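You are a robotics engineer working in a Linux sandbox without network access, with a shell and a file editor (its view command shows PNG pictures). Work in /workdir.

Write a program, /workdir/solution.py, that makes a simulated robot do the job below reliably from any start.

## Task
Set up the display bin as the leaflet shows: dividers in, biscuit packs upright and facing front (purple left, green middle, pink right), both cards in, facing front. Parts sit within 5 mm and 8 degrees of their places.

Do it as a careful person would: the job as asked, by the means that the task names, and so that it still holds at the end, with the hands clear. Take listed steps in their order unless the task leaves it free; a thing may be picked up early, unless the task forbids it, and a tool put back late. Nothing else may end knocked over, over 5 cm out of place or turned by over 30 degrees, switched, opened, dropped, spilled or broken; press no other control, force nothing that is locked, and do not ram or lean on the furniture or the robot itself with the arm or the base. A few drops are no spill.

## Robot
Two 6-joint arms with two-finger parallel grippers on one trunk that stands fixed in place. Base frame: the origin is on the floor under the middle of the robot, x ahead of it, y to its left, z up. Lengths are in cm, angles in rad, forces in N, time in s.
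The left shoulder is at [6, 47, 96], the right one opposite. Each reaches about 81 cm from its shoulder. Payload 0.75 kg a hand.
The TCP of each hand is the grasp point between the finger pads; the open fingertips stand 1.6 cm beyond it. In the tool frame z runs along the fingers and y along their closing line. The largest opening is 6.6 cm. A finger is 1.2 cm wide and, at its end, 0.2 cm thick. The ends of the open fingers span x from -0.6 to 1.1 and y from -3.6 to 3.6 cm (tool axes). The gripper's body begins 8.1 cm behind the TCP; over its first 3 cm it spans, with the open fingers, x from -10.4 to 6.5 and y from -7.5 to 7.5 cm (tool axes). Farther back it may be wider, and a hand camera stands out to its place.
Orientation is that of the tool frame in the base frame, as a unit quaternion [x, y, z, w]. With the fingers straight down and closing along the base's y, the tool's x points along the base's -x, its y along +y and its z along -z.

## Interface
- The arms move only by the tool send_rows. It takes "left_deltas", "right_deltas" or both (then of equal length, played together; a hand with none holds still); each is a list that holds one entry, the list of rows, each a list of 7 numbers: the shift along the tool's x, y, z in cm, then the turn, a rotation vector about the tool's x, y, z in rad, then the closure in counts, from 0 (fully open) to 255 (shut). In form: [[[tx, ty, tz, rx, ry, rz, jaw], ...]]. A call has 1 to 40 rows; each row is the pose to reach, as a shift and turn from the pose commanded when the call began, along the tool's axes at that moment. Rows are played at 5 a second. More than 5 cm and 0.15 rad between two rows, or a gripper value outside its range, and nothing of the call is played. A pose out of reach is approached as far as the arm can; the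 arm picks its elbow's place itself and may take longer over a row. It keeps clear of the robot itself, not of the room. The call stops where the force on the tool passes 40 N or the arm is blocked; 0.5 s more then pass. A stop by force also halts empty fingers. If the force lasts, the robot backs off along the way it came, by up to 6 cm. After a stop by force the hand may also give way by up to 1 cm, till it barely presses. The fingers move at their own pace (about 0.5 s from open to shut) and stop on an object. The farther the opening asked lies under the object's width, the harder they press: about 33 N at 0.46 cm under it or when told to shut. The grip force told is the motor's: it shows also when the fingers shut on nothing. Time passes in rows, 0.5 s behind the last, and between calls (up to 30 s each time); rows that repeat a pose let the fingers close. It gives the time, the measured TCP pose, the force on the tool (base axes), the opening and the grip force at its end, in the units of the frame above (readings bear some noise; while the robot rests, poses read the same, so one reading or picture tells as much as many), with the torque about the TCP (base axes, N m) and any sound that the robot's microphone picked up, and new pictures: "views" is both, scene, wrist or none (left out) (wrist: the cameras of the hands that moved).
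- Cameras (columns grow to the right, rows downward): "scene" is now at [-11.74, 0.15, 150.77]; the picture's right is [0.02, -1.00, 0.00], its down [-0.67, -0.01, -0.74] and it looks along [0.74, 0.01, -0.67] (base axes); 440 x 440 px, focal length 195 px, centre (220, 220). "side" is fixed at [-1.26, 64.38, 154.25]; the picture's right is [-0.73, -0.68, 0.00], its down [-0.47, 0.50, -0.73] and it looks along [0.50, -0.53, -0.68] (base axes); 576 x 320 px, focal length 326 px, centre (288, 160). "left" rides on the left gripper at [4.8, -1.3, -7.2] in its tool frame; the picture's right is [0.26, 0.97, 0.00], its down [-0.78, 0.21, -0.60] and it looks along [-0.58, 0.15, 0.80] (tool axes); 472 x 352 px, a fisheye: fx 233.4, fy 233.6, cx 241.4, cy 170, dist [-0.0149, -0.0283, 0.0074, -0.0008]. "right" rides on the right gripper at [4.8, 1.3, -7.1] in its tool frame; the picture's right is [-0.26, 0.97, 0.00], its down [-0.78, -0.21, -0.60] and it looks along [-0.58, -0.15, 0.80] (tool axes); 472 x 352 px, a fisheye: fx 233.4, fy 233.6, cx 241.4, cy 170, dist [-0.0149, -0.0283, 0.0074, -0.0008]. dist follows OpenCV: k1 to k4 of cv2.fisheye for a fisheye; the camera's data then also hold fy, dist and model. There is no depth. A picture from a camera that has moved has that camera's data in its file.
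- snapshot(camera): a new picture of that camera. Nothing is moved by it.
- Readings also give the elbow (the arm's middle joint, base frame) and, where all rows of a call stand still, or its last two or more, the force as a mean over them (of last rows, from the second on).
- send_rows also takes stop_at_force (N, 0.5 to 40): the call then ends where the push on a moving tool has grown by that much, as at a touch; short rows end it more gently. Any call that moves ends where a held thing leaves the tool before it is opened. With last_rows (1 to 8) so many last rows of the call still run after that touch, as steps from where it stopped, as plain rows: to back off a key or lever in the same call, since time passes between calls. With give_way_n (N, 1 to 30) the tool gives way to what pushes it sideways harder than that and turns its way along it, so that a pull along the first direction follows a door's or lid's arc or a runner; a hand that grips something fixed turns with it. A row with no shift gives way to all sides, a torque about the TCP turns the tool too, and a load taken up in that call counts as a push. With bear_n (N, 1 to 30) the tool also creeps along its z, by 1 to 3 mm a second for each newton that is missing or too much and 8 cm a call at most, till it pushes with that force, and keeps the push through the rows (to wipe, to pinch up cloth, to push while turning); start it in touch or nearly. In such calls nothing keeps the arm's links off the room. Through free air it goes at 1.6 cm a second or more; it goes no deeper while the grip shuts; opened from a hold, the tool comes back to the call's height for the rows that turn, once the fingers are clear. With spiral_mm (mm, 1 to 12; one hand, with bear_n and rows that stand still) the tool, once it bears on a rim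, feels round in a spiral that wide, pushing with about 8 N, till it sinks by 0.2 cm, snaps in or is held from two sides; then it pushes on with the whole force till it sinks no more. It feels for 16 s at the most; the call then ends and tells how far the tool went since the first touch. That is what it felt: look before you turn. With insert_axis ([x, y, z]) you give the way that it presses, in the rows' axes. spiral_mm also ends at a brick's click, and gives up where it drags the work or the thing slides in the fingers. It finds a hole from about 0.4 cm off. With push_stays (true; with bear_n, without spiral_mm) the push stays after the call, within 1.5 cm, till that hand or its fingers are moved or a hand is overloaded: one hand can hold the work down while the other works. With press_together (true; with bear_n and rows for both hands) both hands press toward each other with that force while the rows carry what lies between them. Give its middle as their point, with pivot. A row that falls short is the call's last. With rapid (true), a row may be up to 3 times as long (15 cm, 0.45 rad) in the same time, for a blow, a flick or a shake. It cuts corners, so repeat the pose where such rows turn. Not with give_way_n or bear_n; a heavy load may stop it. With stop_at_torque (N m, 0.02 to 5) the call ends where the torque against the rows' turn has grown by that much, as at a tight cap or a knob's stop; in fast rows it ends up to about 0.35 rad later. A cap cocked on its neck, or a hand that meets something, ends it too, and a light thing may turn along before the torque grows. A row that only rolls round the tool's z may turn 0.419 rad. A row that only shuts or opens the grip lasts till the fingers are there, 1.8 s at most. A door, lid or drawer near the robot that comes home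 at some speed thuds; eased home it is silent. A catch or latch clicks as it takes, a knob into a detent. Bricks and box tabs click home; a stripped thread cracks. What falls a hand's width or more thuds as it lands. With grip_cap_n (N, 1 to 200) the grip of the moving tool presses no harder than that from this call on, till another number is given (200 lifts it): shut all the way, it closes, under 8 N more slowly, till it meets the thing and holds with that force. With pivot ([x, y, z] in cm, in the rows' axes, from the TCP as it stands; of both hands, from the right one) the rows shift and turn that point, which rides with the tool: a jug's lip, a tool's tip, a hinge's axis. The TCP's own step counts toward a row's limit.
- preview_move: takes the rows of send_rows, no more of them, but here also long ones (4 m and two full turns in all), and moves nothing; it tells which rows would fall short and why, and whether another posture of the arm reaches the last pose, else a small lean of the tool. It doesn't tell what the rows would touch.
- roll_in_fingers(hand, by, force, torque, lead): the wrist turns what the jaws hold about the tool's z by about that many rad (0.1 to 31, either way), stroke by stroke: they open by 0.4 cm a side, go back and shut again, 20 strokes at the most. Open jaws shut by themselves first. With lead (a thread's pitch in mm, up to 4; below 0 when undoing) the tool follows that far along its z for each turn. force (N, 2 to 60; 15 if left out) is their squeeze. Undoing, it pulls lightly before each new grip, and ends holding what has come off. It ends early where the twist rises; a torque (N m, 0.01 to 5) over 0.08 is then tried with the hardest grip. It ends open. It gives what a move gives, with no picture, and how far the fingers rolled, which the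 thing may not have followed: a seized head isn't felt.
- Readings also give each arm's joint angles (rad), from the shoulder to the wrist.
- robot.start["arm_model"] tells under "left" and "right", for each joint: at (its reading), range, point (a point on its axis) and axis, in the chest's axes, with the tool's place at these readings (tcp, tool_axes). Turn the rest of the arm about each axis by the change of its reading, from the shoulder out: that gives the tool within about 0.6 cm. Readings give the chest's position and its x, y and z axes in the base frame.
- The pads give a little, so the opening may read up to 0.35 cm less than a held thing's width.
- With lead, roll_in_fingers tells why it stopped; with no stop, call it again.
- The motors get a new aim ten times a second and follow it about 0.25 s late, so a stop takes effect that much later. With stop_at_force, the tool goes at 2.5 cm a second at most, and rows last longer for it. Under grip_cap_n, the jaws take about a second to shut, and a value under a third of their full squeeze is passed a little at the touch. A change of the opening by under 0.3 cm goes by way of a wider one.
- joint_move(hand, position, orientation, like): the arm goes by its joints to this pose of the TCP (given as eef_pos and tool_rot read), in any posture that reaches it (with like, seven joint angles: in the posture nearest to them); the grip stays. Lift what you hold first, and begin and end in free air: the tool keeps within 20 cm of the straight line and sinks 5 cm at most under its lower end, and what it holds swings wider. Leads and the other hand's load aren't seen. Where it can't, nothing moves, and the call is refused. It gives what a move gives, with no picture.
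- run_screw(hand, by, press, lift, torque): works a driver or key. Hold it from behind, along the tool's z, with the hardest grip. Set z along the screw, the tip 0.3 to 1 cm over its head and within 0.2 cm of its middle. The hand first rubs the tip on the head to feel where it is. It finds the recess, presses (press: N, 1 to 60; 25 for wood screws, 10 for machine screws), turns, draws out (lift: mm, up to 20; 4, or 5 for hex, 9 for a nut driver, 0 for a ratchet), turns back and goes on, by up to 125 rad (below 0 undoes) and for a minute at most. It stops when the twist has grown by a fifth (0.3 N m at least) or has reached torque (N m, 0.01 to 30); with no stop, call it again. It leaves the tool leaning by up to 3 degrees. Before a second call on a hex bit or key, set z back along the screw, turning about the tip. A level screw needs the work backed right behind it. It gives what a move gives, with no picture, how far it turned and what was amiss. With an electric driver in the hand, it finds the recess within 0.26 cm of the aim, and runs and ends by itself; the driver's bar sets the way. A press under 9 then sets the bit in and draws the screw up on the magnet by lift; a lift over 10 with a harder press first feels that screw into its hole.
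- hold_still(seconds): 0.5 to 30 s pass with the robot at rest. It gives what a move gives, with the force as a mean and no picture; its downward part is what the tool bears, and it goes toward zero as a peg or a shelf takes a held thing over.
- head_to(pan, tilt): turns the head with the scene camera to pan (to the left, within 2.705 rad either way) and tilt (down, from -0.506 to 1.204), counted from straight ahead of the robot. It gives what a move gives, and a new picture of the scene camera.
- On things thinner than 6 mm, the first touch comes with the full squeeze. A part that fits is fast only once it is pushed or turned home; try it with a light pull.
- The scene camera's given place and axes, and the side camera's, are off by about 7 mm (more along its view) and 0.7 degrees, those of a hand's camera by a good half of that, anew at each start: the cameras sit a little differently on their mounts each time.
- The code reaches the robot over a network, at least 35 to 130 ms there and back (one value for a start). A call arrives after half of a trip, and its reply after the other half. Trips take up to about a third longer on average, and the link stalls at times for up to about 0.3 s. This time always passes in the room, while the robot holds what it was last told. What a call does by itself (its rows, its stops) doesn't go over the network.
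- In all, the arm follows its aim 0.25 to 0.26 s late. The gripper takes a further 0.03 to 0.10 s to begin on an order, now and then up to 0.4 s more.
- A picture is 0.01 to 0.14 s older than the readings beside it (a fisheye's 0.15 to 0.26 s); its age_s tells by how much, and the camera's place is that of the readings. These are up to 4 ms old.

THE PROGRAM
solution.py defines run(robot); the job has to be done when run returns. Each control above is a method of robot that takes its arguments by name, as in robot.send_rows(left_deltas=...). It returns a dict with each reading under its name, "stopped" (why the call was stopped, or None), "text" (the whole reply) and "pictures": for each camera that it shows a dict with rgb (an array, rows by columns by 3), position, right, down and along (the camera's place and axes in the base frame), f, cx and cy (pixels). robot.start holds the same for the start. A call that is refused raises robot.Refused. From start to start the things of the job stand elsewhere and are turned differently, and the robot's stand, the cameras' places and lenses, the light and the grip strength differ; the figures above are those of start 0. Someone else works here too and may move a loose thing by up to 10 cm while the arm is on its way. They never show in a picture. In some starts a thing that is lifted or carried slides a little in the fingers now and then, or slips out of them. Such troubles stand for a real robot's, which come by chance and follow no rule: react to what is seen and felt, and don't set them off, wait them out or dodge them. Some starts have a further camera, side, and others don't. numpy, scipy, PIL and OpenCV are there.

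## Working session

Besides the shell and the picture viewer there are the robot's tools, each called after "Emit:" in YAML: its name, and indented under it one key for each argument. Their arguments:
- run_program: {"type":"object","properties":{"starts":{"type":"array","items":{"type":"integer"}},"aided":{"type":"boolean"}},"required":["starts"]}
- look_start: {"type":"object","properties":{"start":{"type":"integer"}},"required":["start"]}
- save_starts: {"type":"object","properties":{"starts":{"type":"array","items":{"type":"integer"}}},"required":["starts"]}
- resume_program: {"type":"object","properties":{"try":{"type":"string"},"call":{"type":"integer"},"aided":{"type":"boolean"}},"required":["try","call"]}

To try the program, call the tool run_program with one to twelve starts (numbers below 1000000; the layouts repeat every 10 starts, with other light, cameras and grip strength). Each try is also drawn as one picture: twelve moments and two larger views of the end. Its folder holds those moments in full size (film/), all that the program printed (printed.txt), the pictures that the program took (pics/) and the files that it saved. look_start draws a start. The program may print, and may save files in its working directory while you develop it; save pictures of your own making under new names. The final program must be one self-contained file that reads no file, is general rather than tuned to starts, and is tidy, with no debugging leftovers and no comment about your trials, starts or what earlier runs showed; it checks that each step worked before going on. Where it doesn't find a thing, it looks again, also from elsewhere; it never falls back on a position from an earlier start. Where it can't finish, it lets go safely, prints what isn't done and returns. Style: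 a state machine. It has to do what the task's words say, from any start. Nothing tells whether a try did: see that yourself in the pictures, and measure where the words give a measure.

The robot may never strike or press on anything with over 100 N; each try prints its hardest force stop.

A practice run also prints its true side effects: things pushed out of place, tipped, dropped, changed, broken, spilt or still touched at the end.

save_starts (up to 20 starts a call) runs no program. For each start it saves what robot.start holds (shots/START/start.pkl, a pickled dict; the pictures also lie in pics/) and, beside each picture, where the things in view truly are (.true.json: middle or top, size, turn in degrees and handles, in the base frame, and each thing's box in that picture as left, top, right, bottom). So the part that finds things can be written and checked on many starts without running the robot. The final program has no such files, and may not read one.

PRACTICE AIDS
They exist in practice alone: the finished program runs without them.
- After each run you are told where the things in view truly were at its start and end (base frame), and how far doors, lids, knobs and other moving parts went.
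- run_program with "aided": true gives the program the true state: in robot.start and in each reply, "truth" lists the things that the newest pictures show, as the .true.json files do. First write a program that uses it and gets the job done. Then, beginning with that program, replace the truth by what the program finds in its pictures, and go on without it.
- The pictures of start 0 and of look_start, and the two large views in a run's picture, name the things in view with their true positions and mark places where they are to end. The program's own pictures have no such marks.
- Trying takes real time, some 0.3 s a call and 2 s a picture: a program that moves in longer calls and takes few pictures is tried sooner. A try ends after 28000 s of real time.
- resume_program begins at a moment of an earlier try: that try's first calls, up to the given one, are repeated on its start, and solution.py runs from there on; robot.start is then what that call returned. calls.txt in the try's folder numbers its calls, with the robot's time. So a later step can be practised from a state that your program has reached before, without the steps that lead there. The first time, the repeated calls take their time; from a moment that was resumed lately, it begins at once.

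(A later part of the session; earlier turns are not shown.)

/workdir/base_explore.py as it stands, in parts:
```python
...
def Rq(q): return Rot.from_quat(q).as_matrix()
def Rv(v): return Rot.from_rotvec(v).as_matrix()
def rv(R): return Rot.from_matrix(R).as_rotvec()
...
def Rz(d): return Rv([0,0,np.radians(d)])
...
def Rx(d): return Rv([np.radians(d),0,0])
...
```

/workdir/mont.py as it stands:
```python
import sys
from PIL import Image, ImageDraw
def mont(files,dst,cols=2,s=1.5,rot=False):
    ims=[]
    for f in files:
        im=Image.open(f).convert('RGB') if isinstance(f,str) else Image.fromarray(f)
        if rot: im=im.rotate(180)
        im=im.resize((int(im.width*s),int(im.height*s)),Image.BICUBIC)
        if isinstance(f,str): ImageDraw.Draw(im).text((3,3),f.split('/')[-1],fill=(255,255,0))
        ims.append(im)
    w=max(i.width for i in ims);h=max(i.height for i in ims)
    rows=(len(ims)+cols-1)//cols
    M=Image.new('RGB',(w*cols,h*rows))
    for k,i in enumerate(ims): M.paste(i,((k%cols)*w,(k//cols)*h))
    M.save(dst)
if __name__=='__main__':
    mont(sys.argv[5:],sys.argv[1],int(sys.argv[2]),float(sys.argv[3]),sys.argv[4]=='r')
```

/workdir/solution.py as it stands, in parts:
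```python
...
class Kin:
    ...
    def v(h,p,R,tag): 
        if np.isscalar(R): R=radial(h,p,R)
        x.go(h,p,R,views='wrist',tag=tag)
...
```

View /workdir/v/a.png

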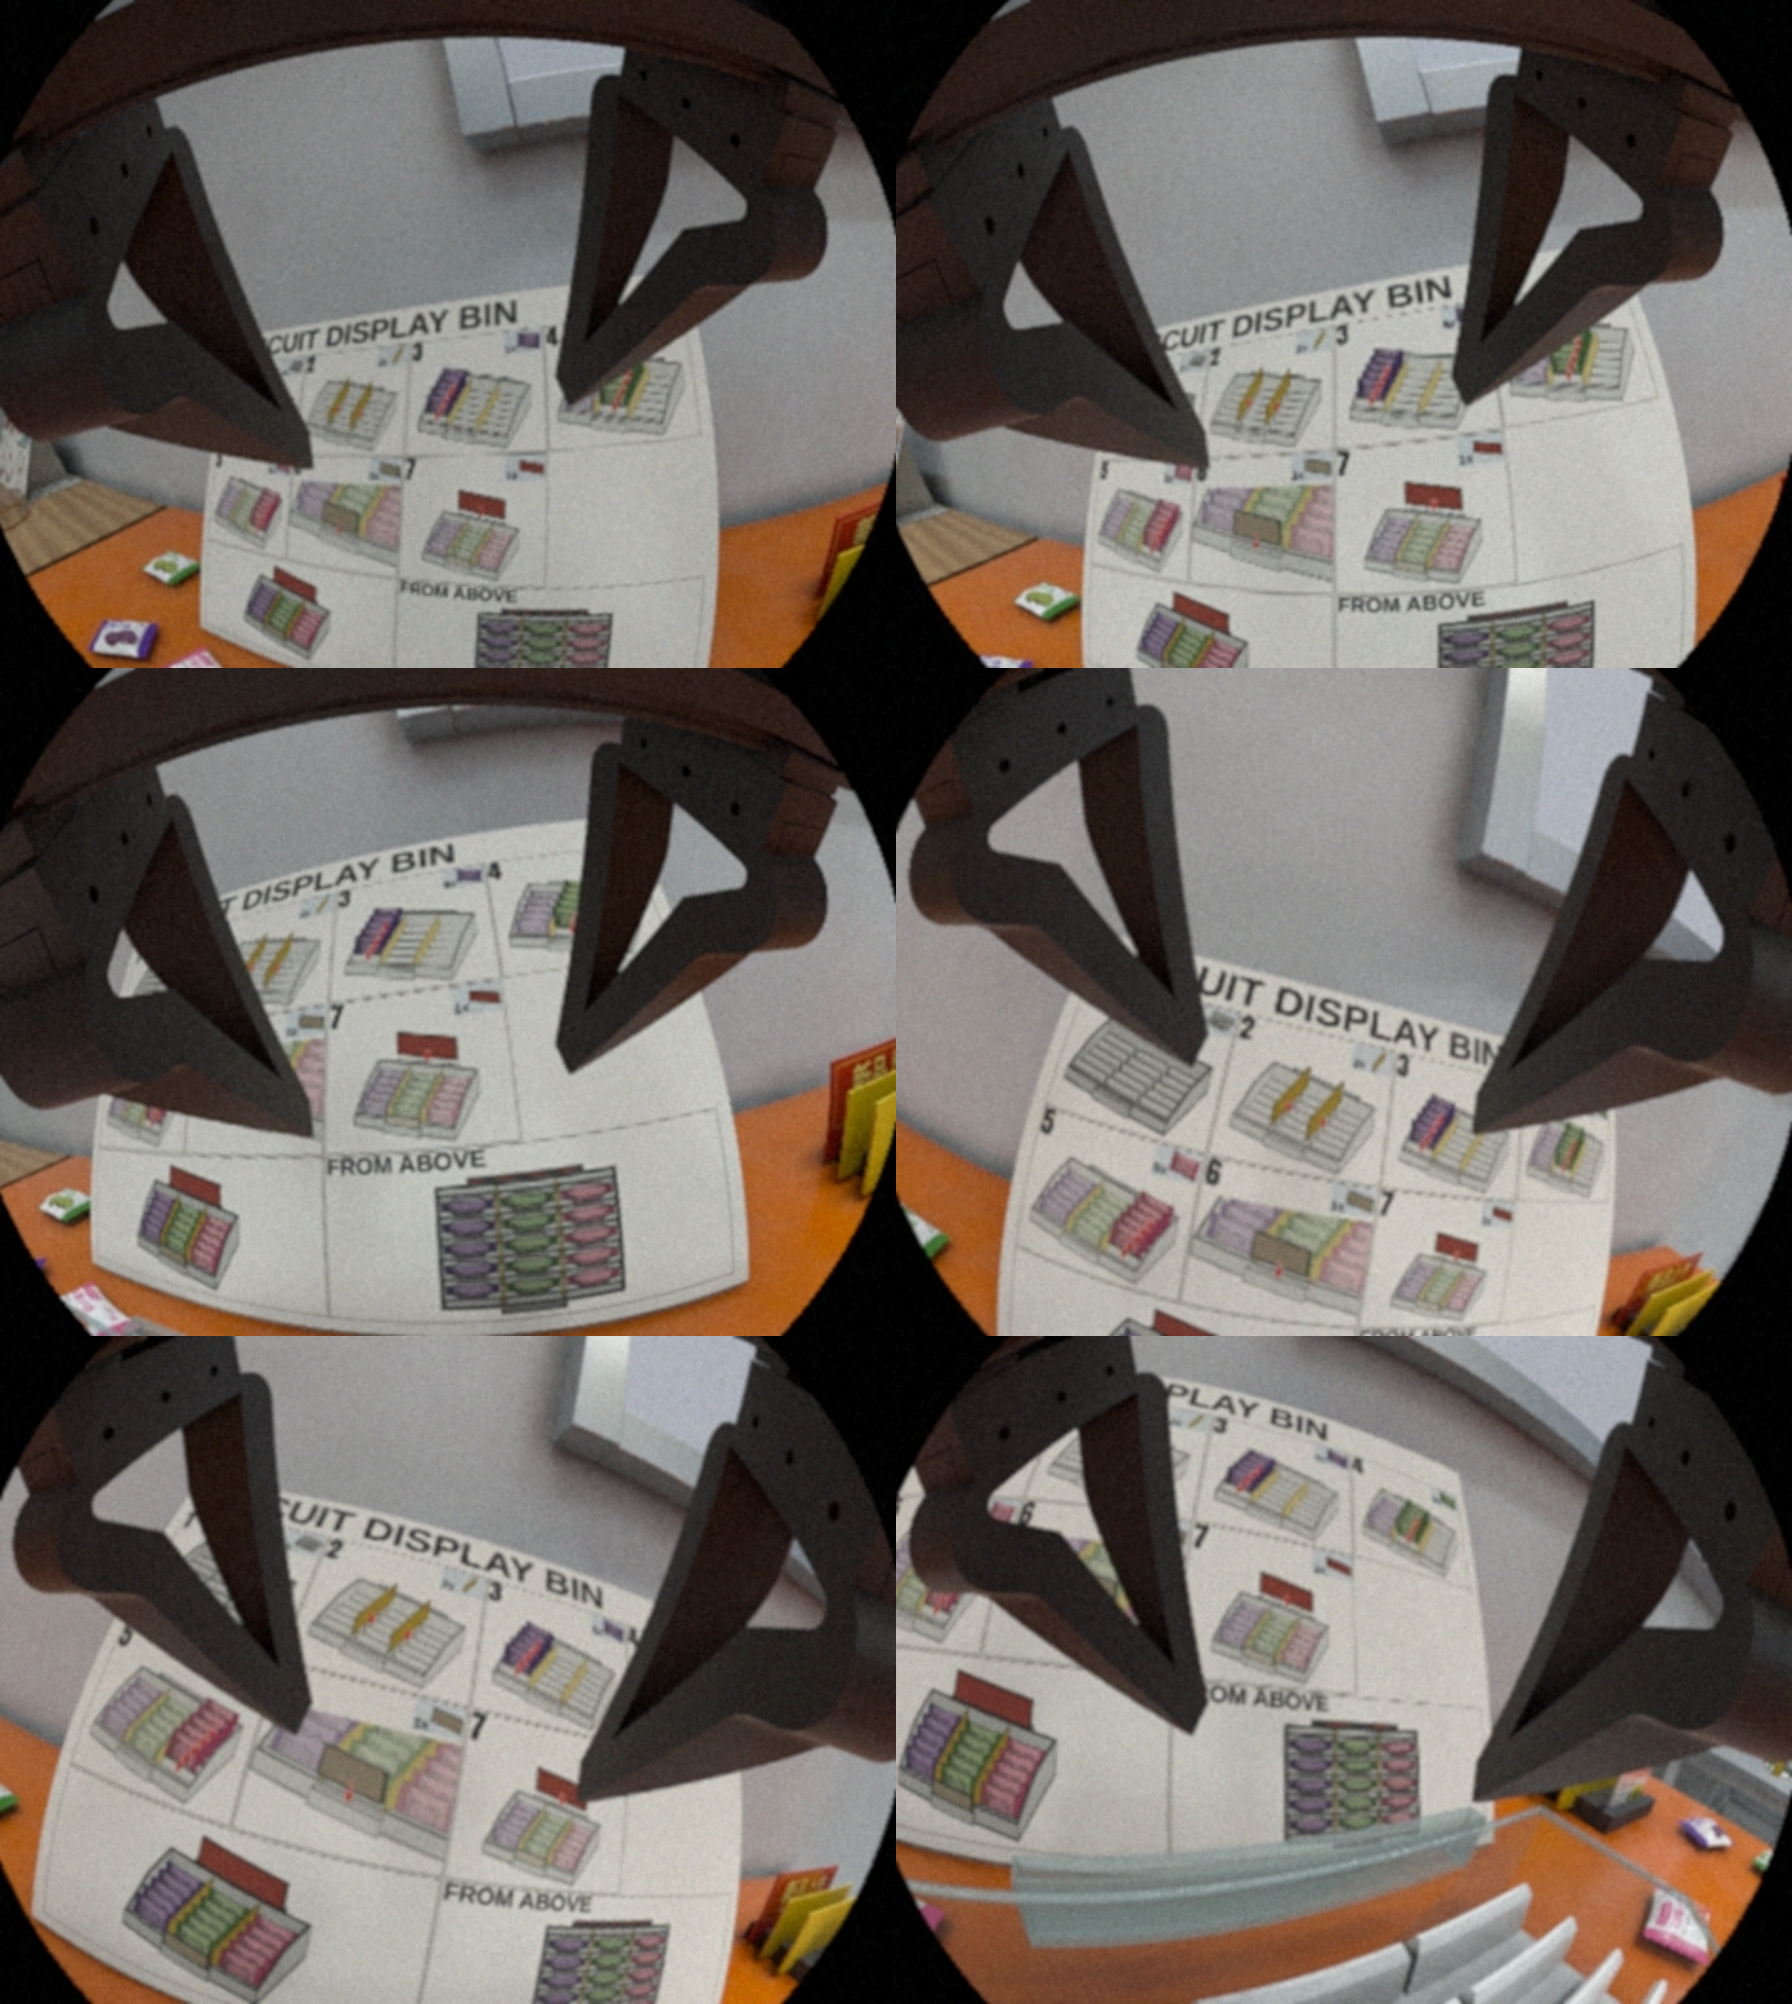

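View /workdir/v/b.png

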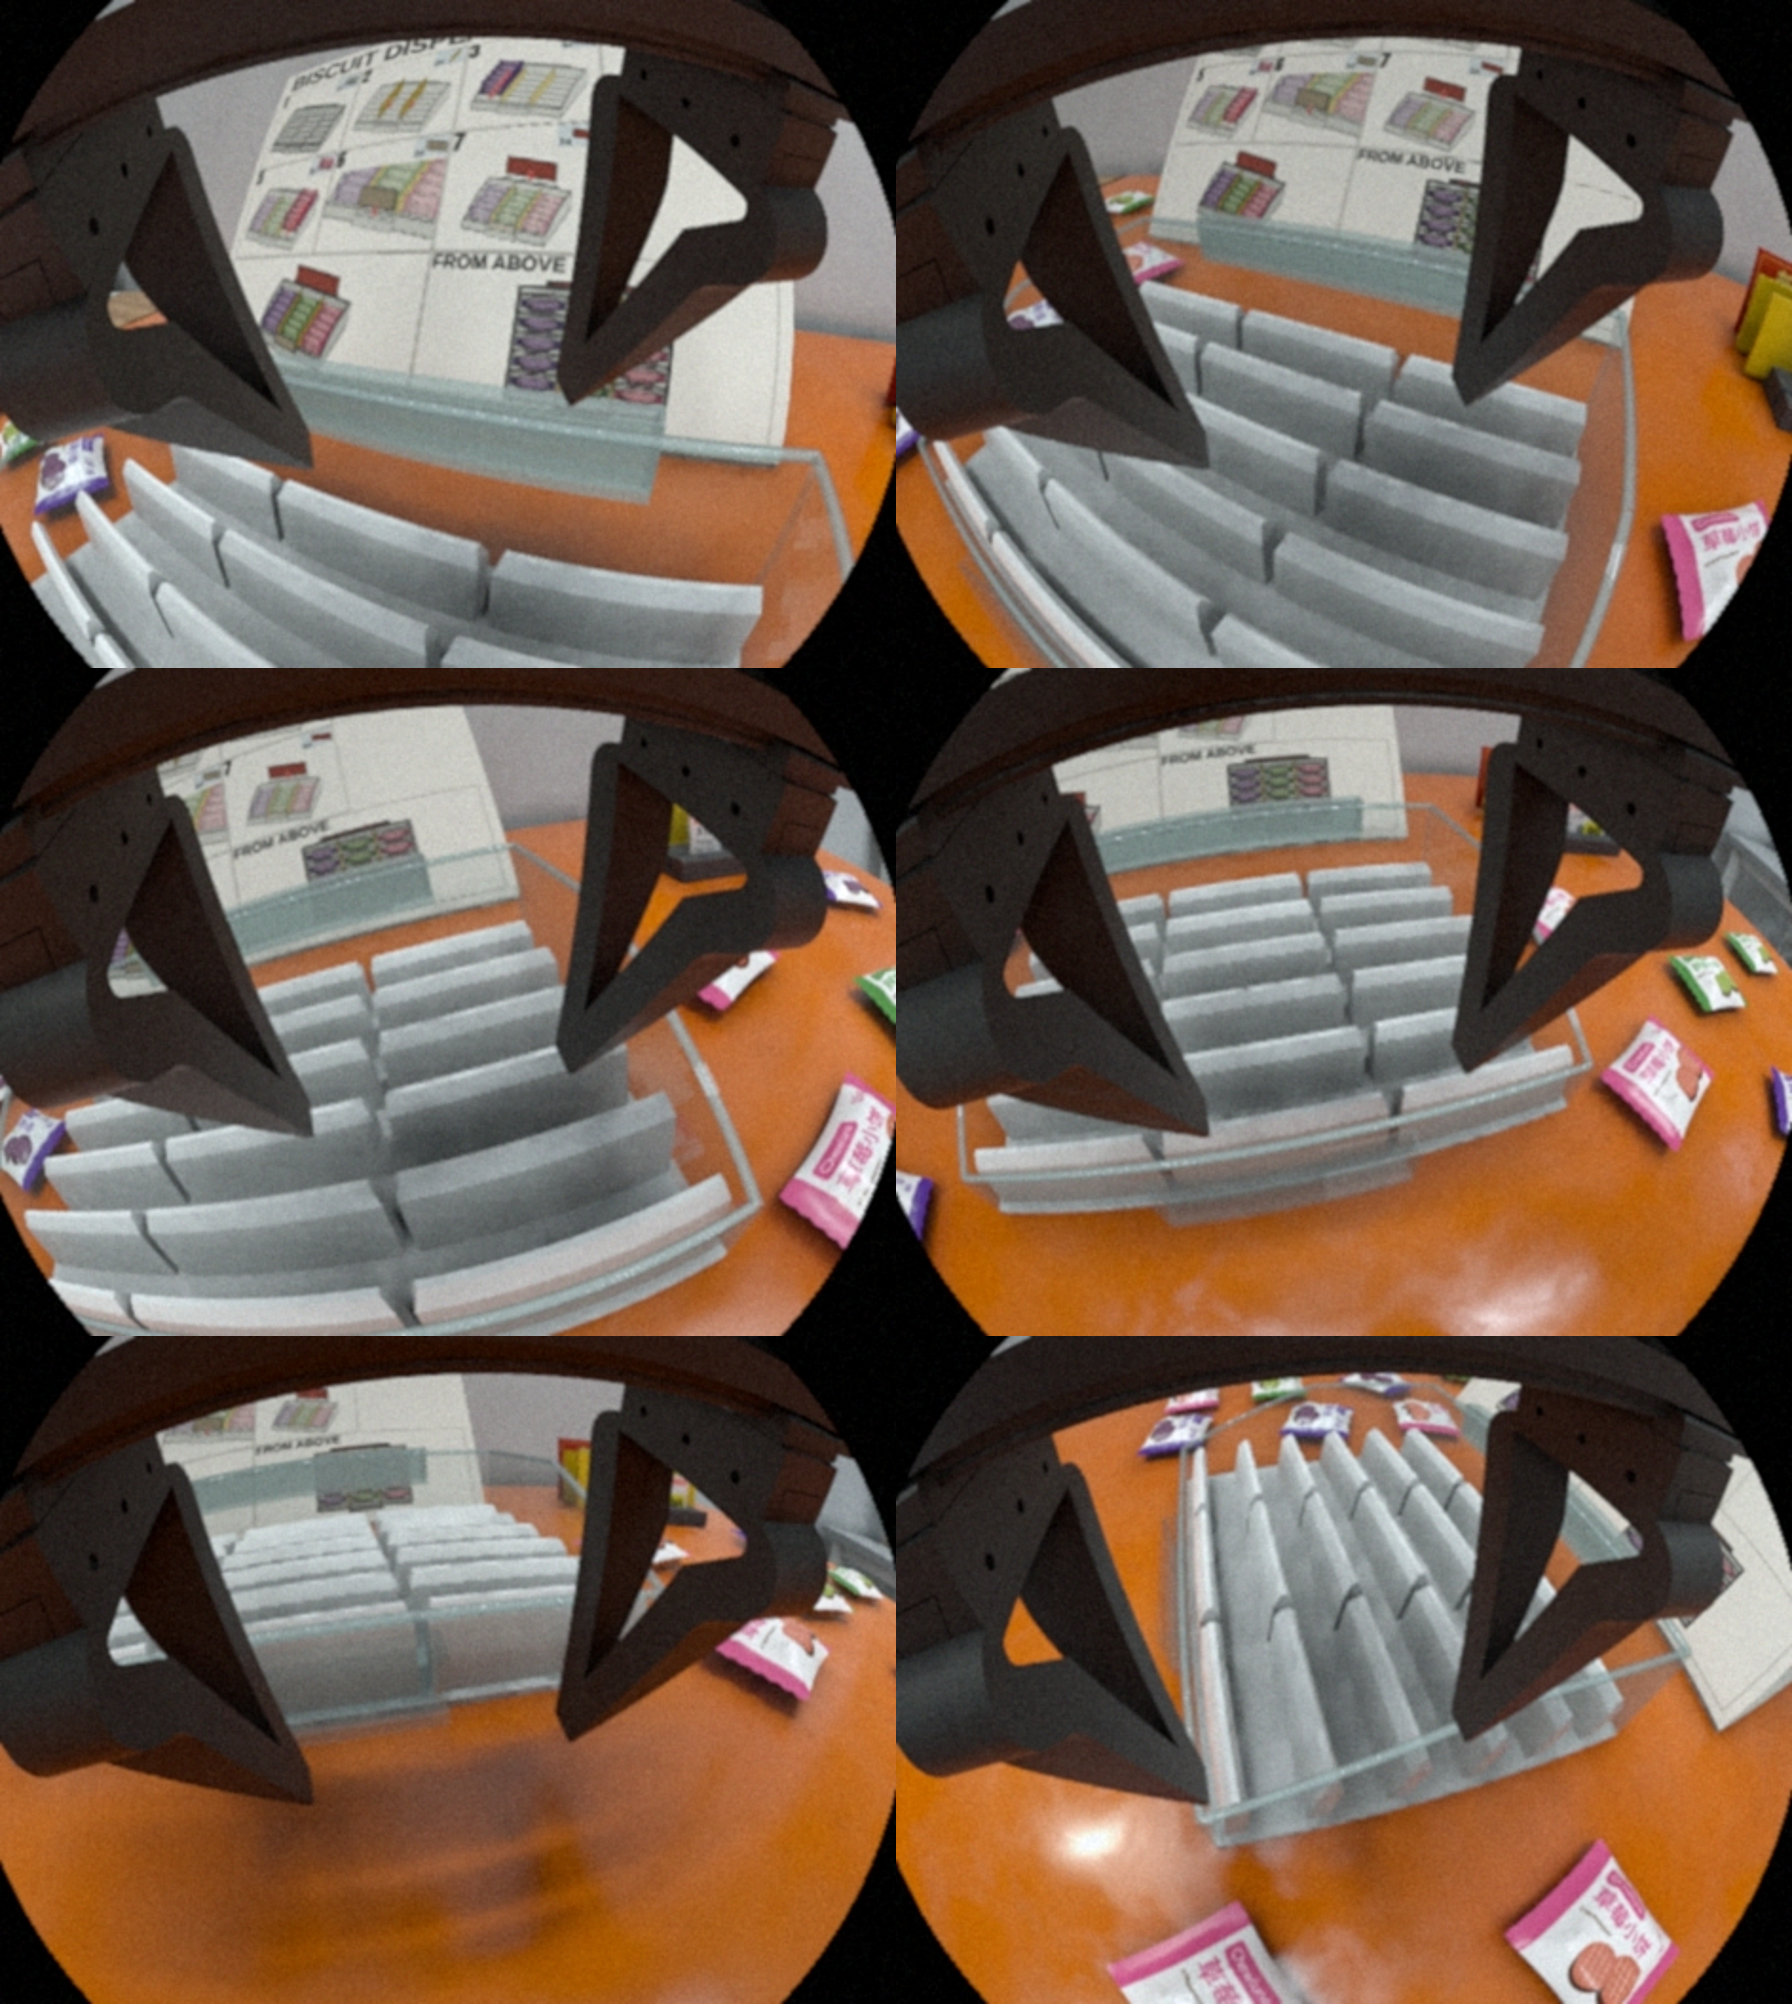

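View /workdir/v/c.png

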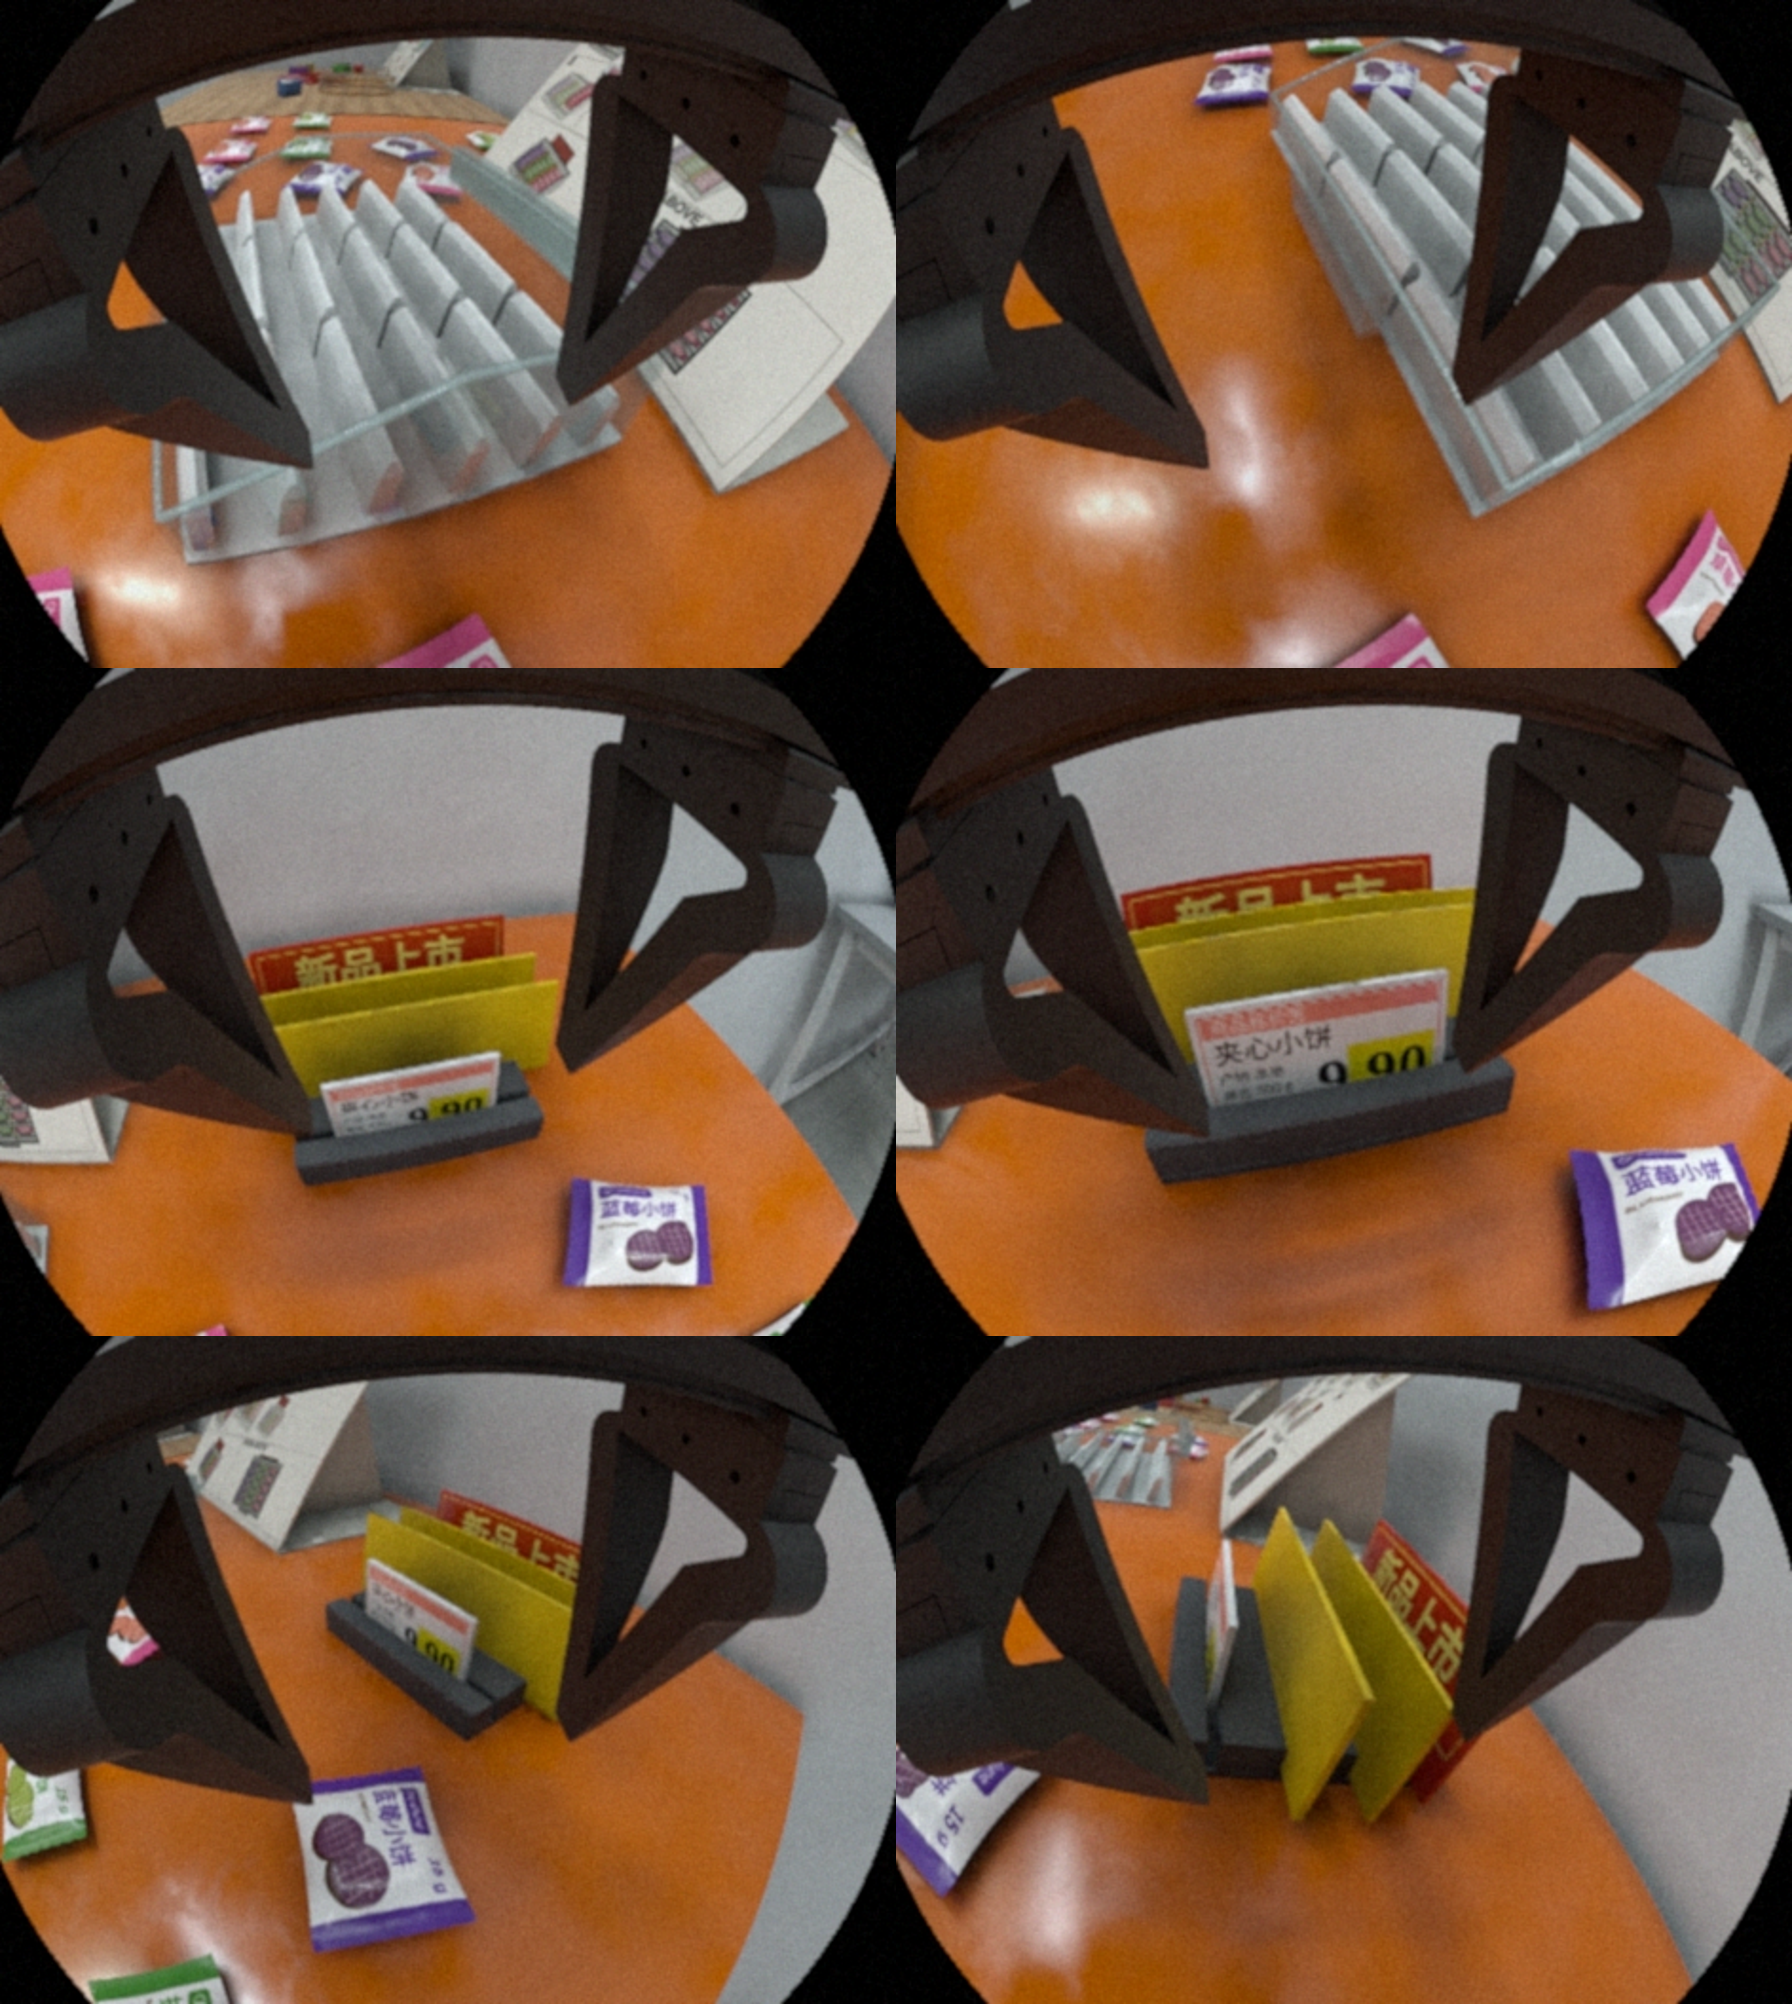

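View /workdir/v/d.png

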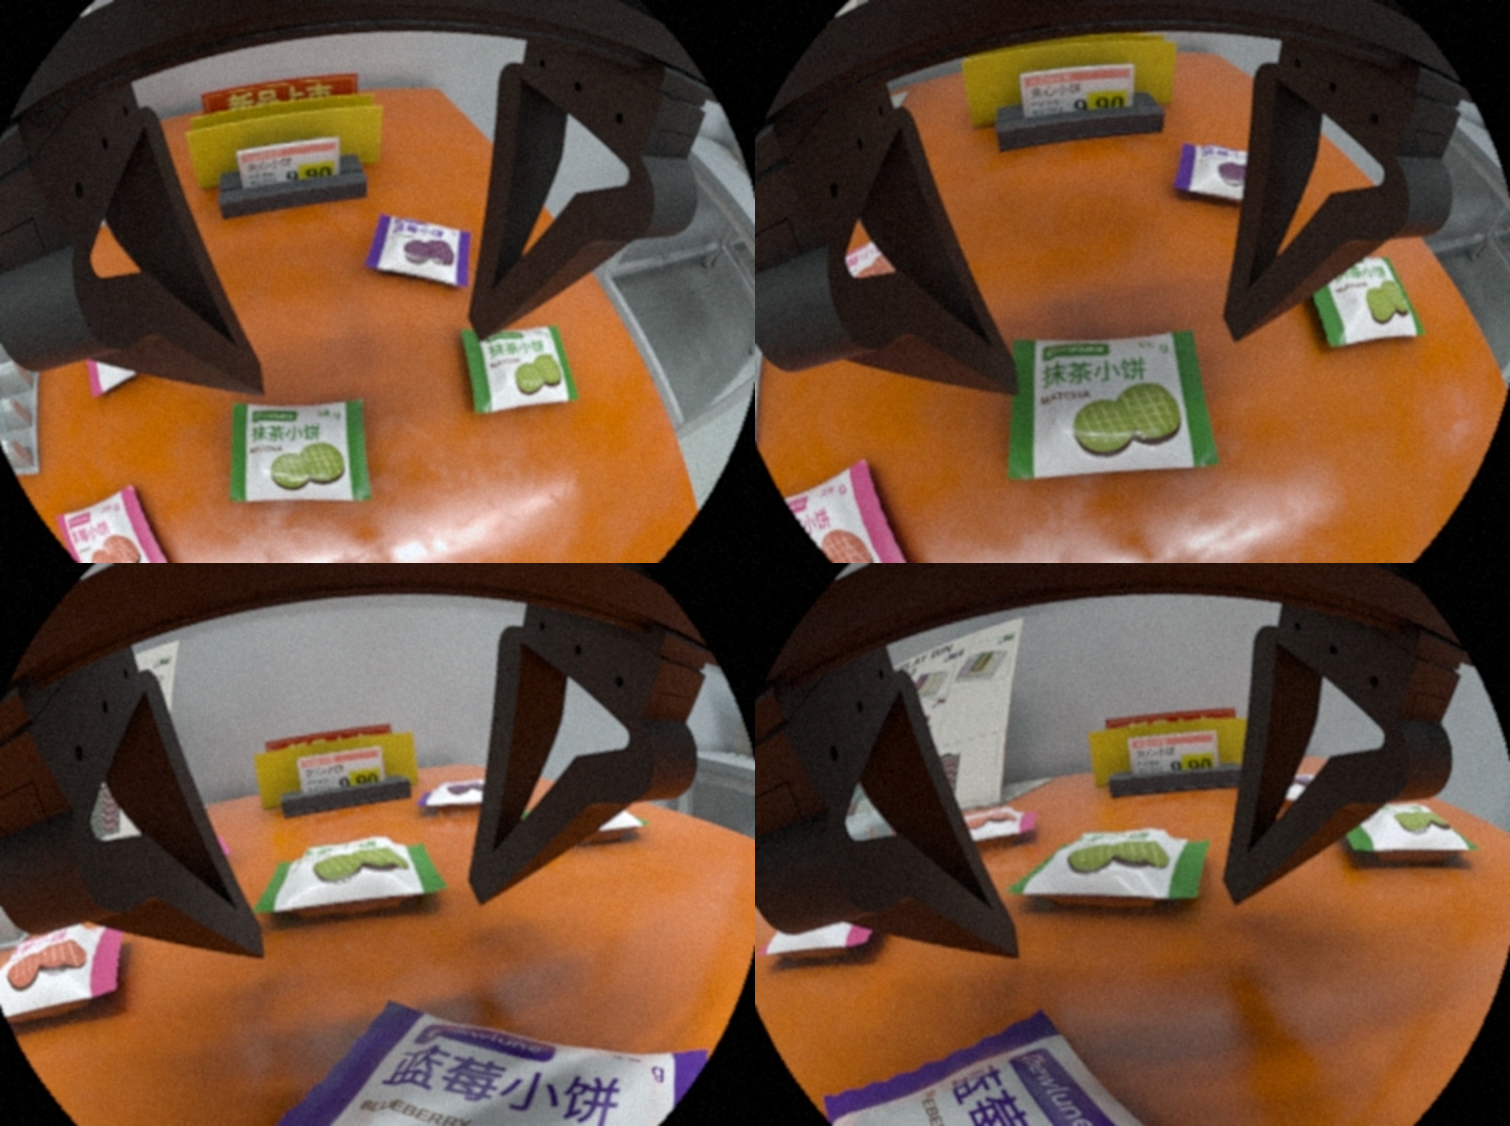

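```bash
cd /workdir
cat > dv.py <<'E'
import numpy as np, cv2, pickle, json
from scipy.spatial.transform import Rotation as Rot
from mont import mont
exec(open('/workdir/base_explore.py').read())
np.set_printoptions(precision=2,suppress=True,linewidth=170)
def T(R=None,p=None):
    M=np.eye(4)
    if R is not None: M[:3,:3]=R
    if p is not None: M[:3,3]=p
    return M
def inv(M): return T(M[:3,:3].T,-M[:3,:3].T@M[:3,3])
def ap(M,X): return np.asarray(X)@M[:3,:3].T+M[:3,3]
def ex(v): return T(Rv(v[3:6]),v[:3])
def lg(M): return np.r_[M[:3,3],rv(M[:3,:3])]
def camT(c):
    R=np.stack([c['right'],c['down'],c['along']],1); U,_,V=np.linalg.svd(R); return T(U@V,c['position'])
def proj(c,X):
    X=np.asarray(X,float)
    if 'dist' in c:
        r=np.hypot(X[...,0],X[...,1])+1e-9; t=np.arctan2(r,X[...,2]); k=c['dist']; t2=t*t
        td=t*(1+t2*(k[0]+t2*(k[1]+t2*(k[2]+t2*k[3]))))
        return np.stack([c['cx']+c['f']*td*X[...,0]/r,c['cy']+c['fy']*td*X[...,1]/r],-1)
    return np.stack([c['cx']+c['f']*X[...,0]/X[...,2],c['cy']+c['f']*X[...,1]/X[...,2]],-1)
def ray(c,uv):
    uv=np.asarray(uv,float); x=(uv[...,0]-c['cx'])/c['f']; y=(uv[...,1]-c['cy'])/c.get('fy',c['f'])
    if 'dist' in c:
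        td=np.hypot(x,y)+1e-9; t=td.copy(); k=c['dist']
        for _ in range(12):
            t2=t*t; t=td/(1+t2*(k[0]+t2*(k[1]+t2*(k[2]+t2*k[3]))))
        return np.stack([np.sin(t)*x/td,np.sin(t)*y/td,np.cos(t)],-1)
    d=np.stack([x,y,np.ones_like(x)],-1); return d/np.linalg.norm(d,axis=-1,keepdims=True)
def truth(s):
    seen={}
    for c in ['scene','side','left','right']:
        try: d=json.load(open(f'/workdir/shots/{s}/pics/000_{c}.true.json'))
        except Exception: continue
        for t in d['things']: seen[(t['name'],tuple(t['centre']))]=t
    return list(seen.values())
def rect(a,b,z=0): 
    P=np.array([[-a,-b,z],[a,-b,z],[a,b,z],[-a,b,z]]); return [(P[i],P[(i+1)%4]) for i in range(4)]
def draw(c,C,segs,s=2,col=(0,255,255),im=None):
    if im is None: im=cv2.resize(c['rgb'],None,fx=s,fy=s,interpolation=cv2.INTER_CUBIC)
    for a,b in segs:
        X=ap(inv(C),np.linspace(a,b,24)); ok=X[:,2]>0.25*np.linalg.norm(X,axis=1)
        if ok.sum()>1: cv2.polylines(im,[((proj(c,X[ok])+.5)*s*16-8).astype(np.int32)],False,col,1,cv2.LINE_AA,4)
    return im
def truth_segs(tr):
    S=[]
    for t in tr:
        M=T(Rz(t['yaw']),t['centre'])
        if 'pack' in t['name']: S+=[(ap(M,a),ap(M,b)) for a,b in rect(3.8,2.9,.03)]
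        else:
            M=M@T(Rx(90)); S+=[(ap(M,a),ap(M,b)) for a,b in rect(t['size'][0]/2,t['size'][2]/2)]
    return S
E
python3 - <<'E'
from dv import *
st,log=pickle.load(open('runs/004_start0/log.pkl','rb'))
P={t:list(o['pictures'].values())[0] for t,o,c in log if o['pictures']}
S=truth_segs(truth(0))
mont([draw(P[k],camT(P[k]),S,s=1.5) for k in ['pack0','pack2','rack3','bin7']],'v/a.png',2,1,True)
for t,o,c in log[2:6]:
    p=o['pictures']['right']; print(lg(inv(T(Rq(o['right_tool_rot']),o['right_eef_pos']))@camT(p)))
for s in range(5):
    d=pickle.load(open(f'shots/{s}/start.pkl','rb'))
    for h in ('left','right'):
        p=d['pictures'][h]; print(s,h,p['f'],p['fy'],p['cx'],p['cy'],p['dist']*100,p['rgb'].shape,lg(inv(T(Rq(d[h+'_tool_rot']),d[h+'_eef_pos']))@camT(p)))
E
```

```text
[ 4.73  1.3  -7.12 -0.45 -0.58  1.76]
[ 4.76  1.34 -7.07 -0.45 -0.58  1.76]
[ 4.79  1.33 -7.1  -0.45 -0.58  1.76]
[ 4.71  1.31 -7.09 -0.45 -0.58  1.76]
0 left 233.4 233.6 241.4 170.0 [-1.49 -2.83  0.74 -0.08] (352, 472, 3) [ 4.89 -1.33 -7.23 -0.54 -0.42  1.26]
0 right 233.4 233.6 241.4 170.0 [-1.49 -2.83  0.74 -0.08] (352, 472, 3) [ 4.76  1.36 -7.09 -0.45 -0.58  1.76]
1 left 233.4 233.6 241.4 170.0 [-1.49 -2.83  0.74 -0.08] (352, 472, 3) [ 4.77 -1.32 -7.24 -0.54 -0.42  1.27]
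1 right 233.4 233.6 241.4 170.0 [-1.49 -2.83  0.74 -0.08] (352, 472, 3) [ 4.9   1.27 -7.21 -0.45 -0.58  1.76]
2 left 233.4 233.6 241.4 170.0 [-1.49 -2.83  0.74 -0.08] (352, 472, 3) [ 4.8  -1.22 -7.2  -0.54 -0.42  1.26]
2 right 233.4 233.6 241.4 170.0 [-1.49 -2.83  0.74 -0.08] (352, 472, 3) [ 4.79  1.19 -7.21 -0.45 -0.58  1.76]
3 left 233.4 233.6 241.4 170.0 [-1.49 -2.83  0.74 -0.08] (352, 472, 3) [ 4.88 -1.26 -7.23 -0.54 -0.42  1.26]
3 right 233.4 233.6 241.4 170.0 [-1.49 -2.83  0.74 -0.08] (352, 472, 3) [ 4.79  1.32 -7.23 -0.45 -0.58  1.76]
4 left 233.4 233.6 241.4 170.0 [-1.49 -2.83  0.74 -0.08] (352, 472, 3) [ 4.84 -1.24 -7.22 -0.54 -0.42  1.26]
4 right 233.4 233.6 241.4 170.0 [-1.49 -2.83  0.74 -0.08] (352, 472, 3) [ 4.75  1.24 -7.22 -0.45 -0.58  1.76]
```

View /workdir/v/a.png

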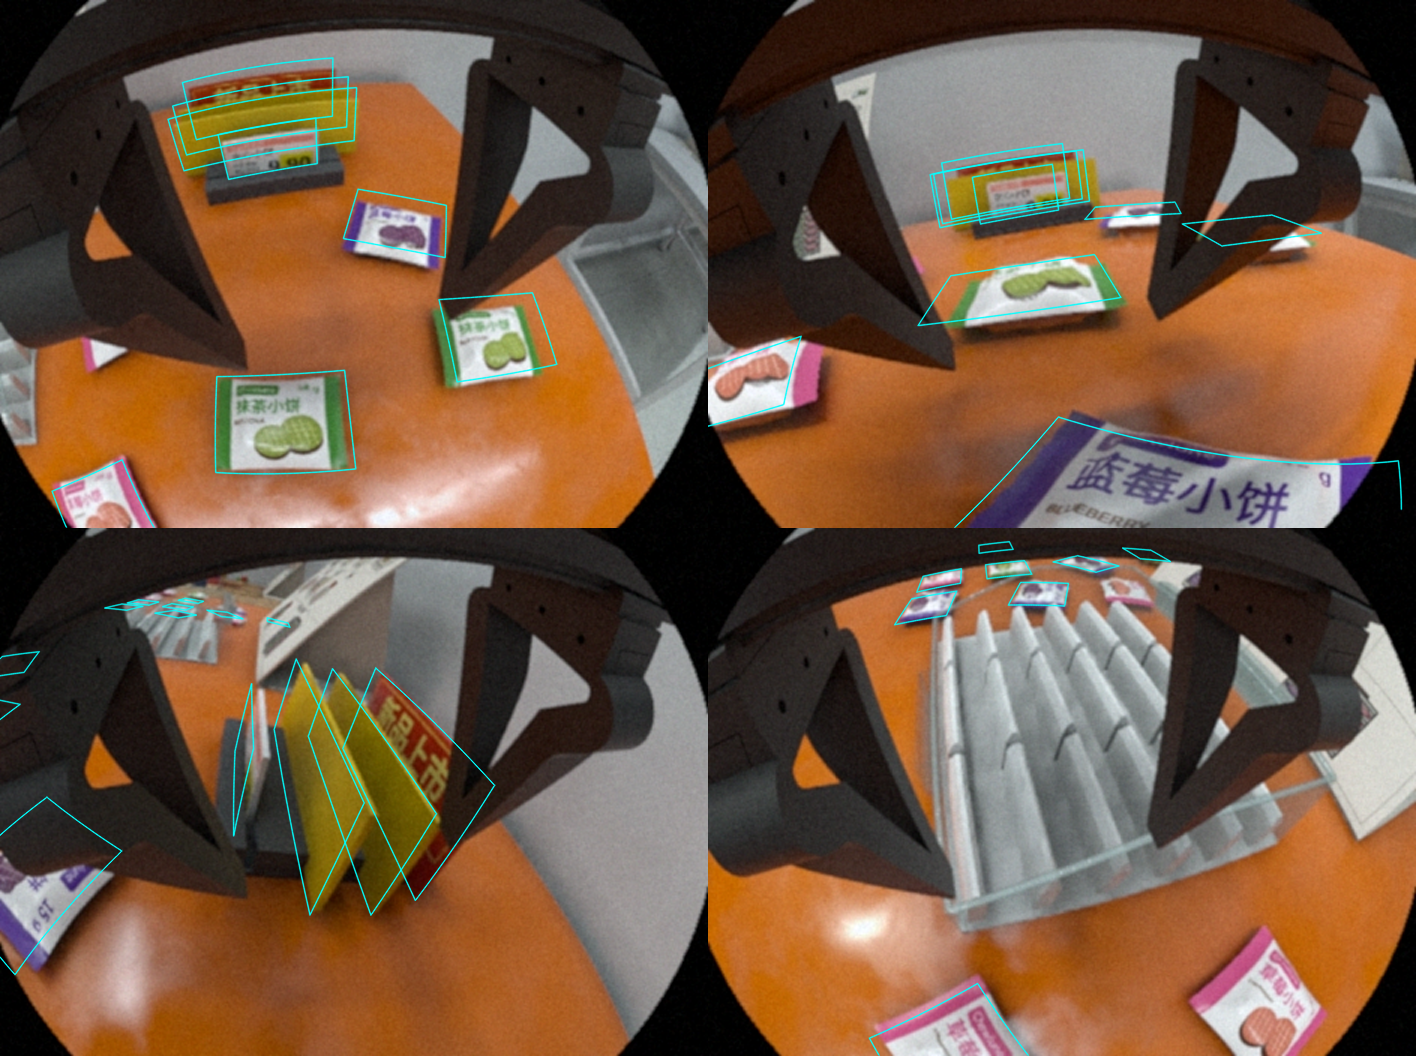

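```bash
cd /workdir; cat >> dv.py <<'E'
def persp(c,C,target,fov,size=(600,450),up=(0,0,1),gain=1.0):
    z=np.array(target,float)-C[:3,3]; z/=np.linalg.norm(z); x=np.cross(z,up); x/=np.linalg.norm(x); y=np.cross(z,x)
    f=size[0]/2/np.tan(np.radians(fov/2)); u,v=np.meshgrid(np.arange(size[0])-size[0]/2,np.arange(size[1])-size[1]/2)
    d=(u[...,None]*x+v[...,None]*y+f*z)@C[:3,:3]; uv=proj(c,d).astype(np.float32)
    im=cv2.remap(c['rgb'],uv[...,0],uv[...,1],cv2.INTER_CUBIC)
    return np.clip(im*gain,0,255).astype(np.uint8),dict(f=f,cx=size[0]/2,cy=size[1]/2,rgb=im),T(np.stack([x,y,z],1),C[:3,3])
E
python3 - <<'E'
from dv import *
st,log=pickle.load(open('runs/004_start0/log.pkl','rb'))
P={t:list(o['pictures'].values())[0] for t,o,c in log if o['pictures']}
L=[('bin3',[46,-6,76],55),('bin1',[59,-5,78.5],55),('bin8',[50,-12,76],60),('bin5',[42,-3,76],40),('bin7',[43,-5,76],45),('binl',[62,3,80],65)]
mont([persp(P[k],camT(P[k]),t,f,(560,420),gain=1.2)[0] for k,t,f in L],'v/a.png',3,1)
E
```

```text
(no output)
```

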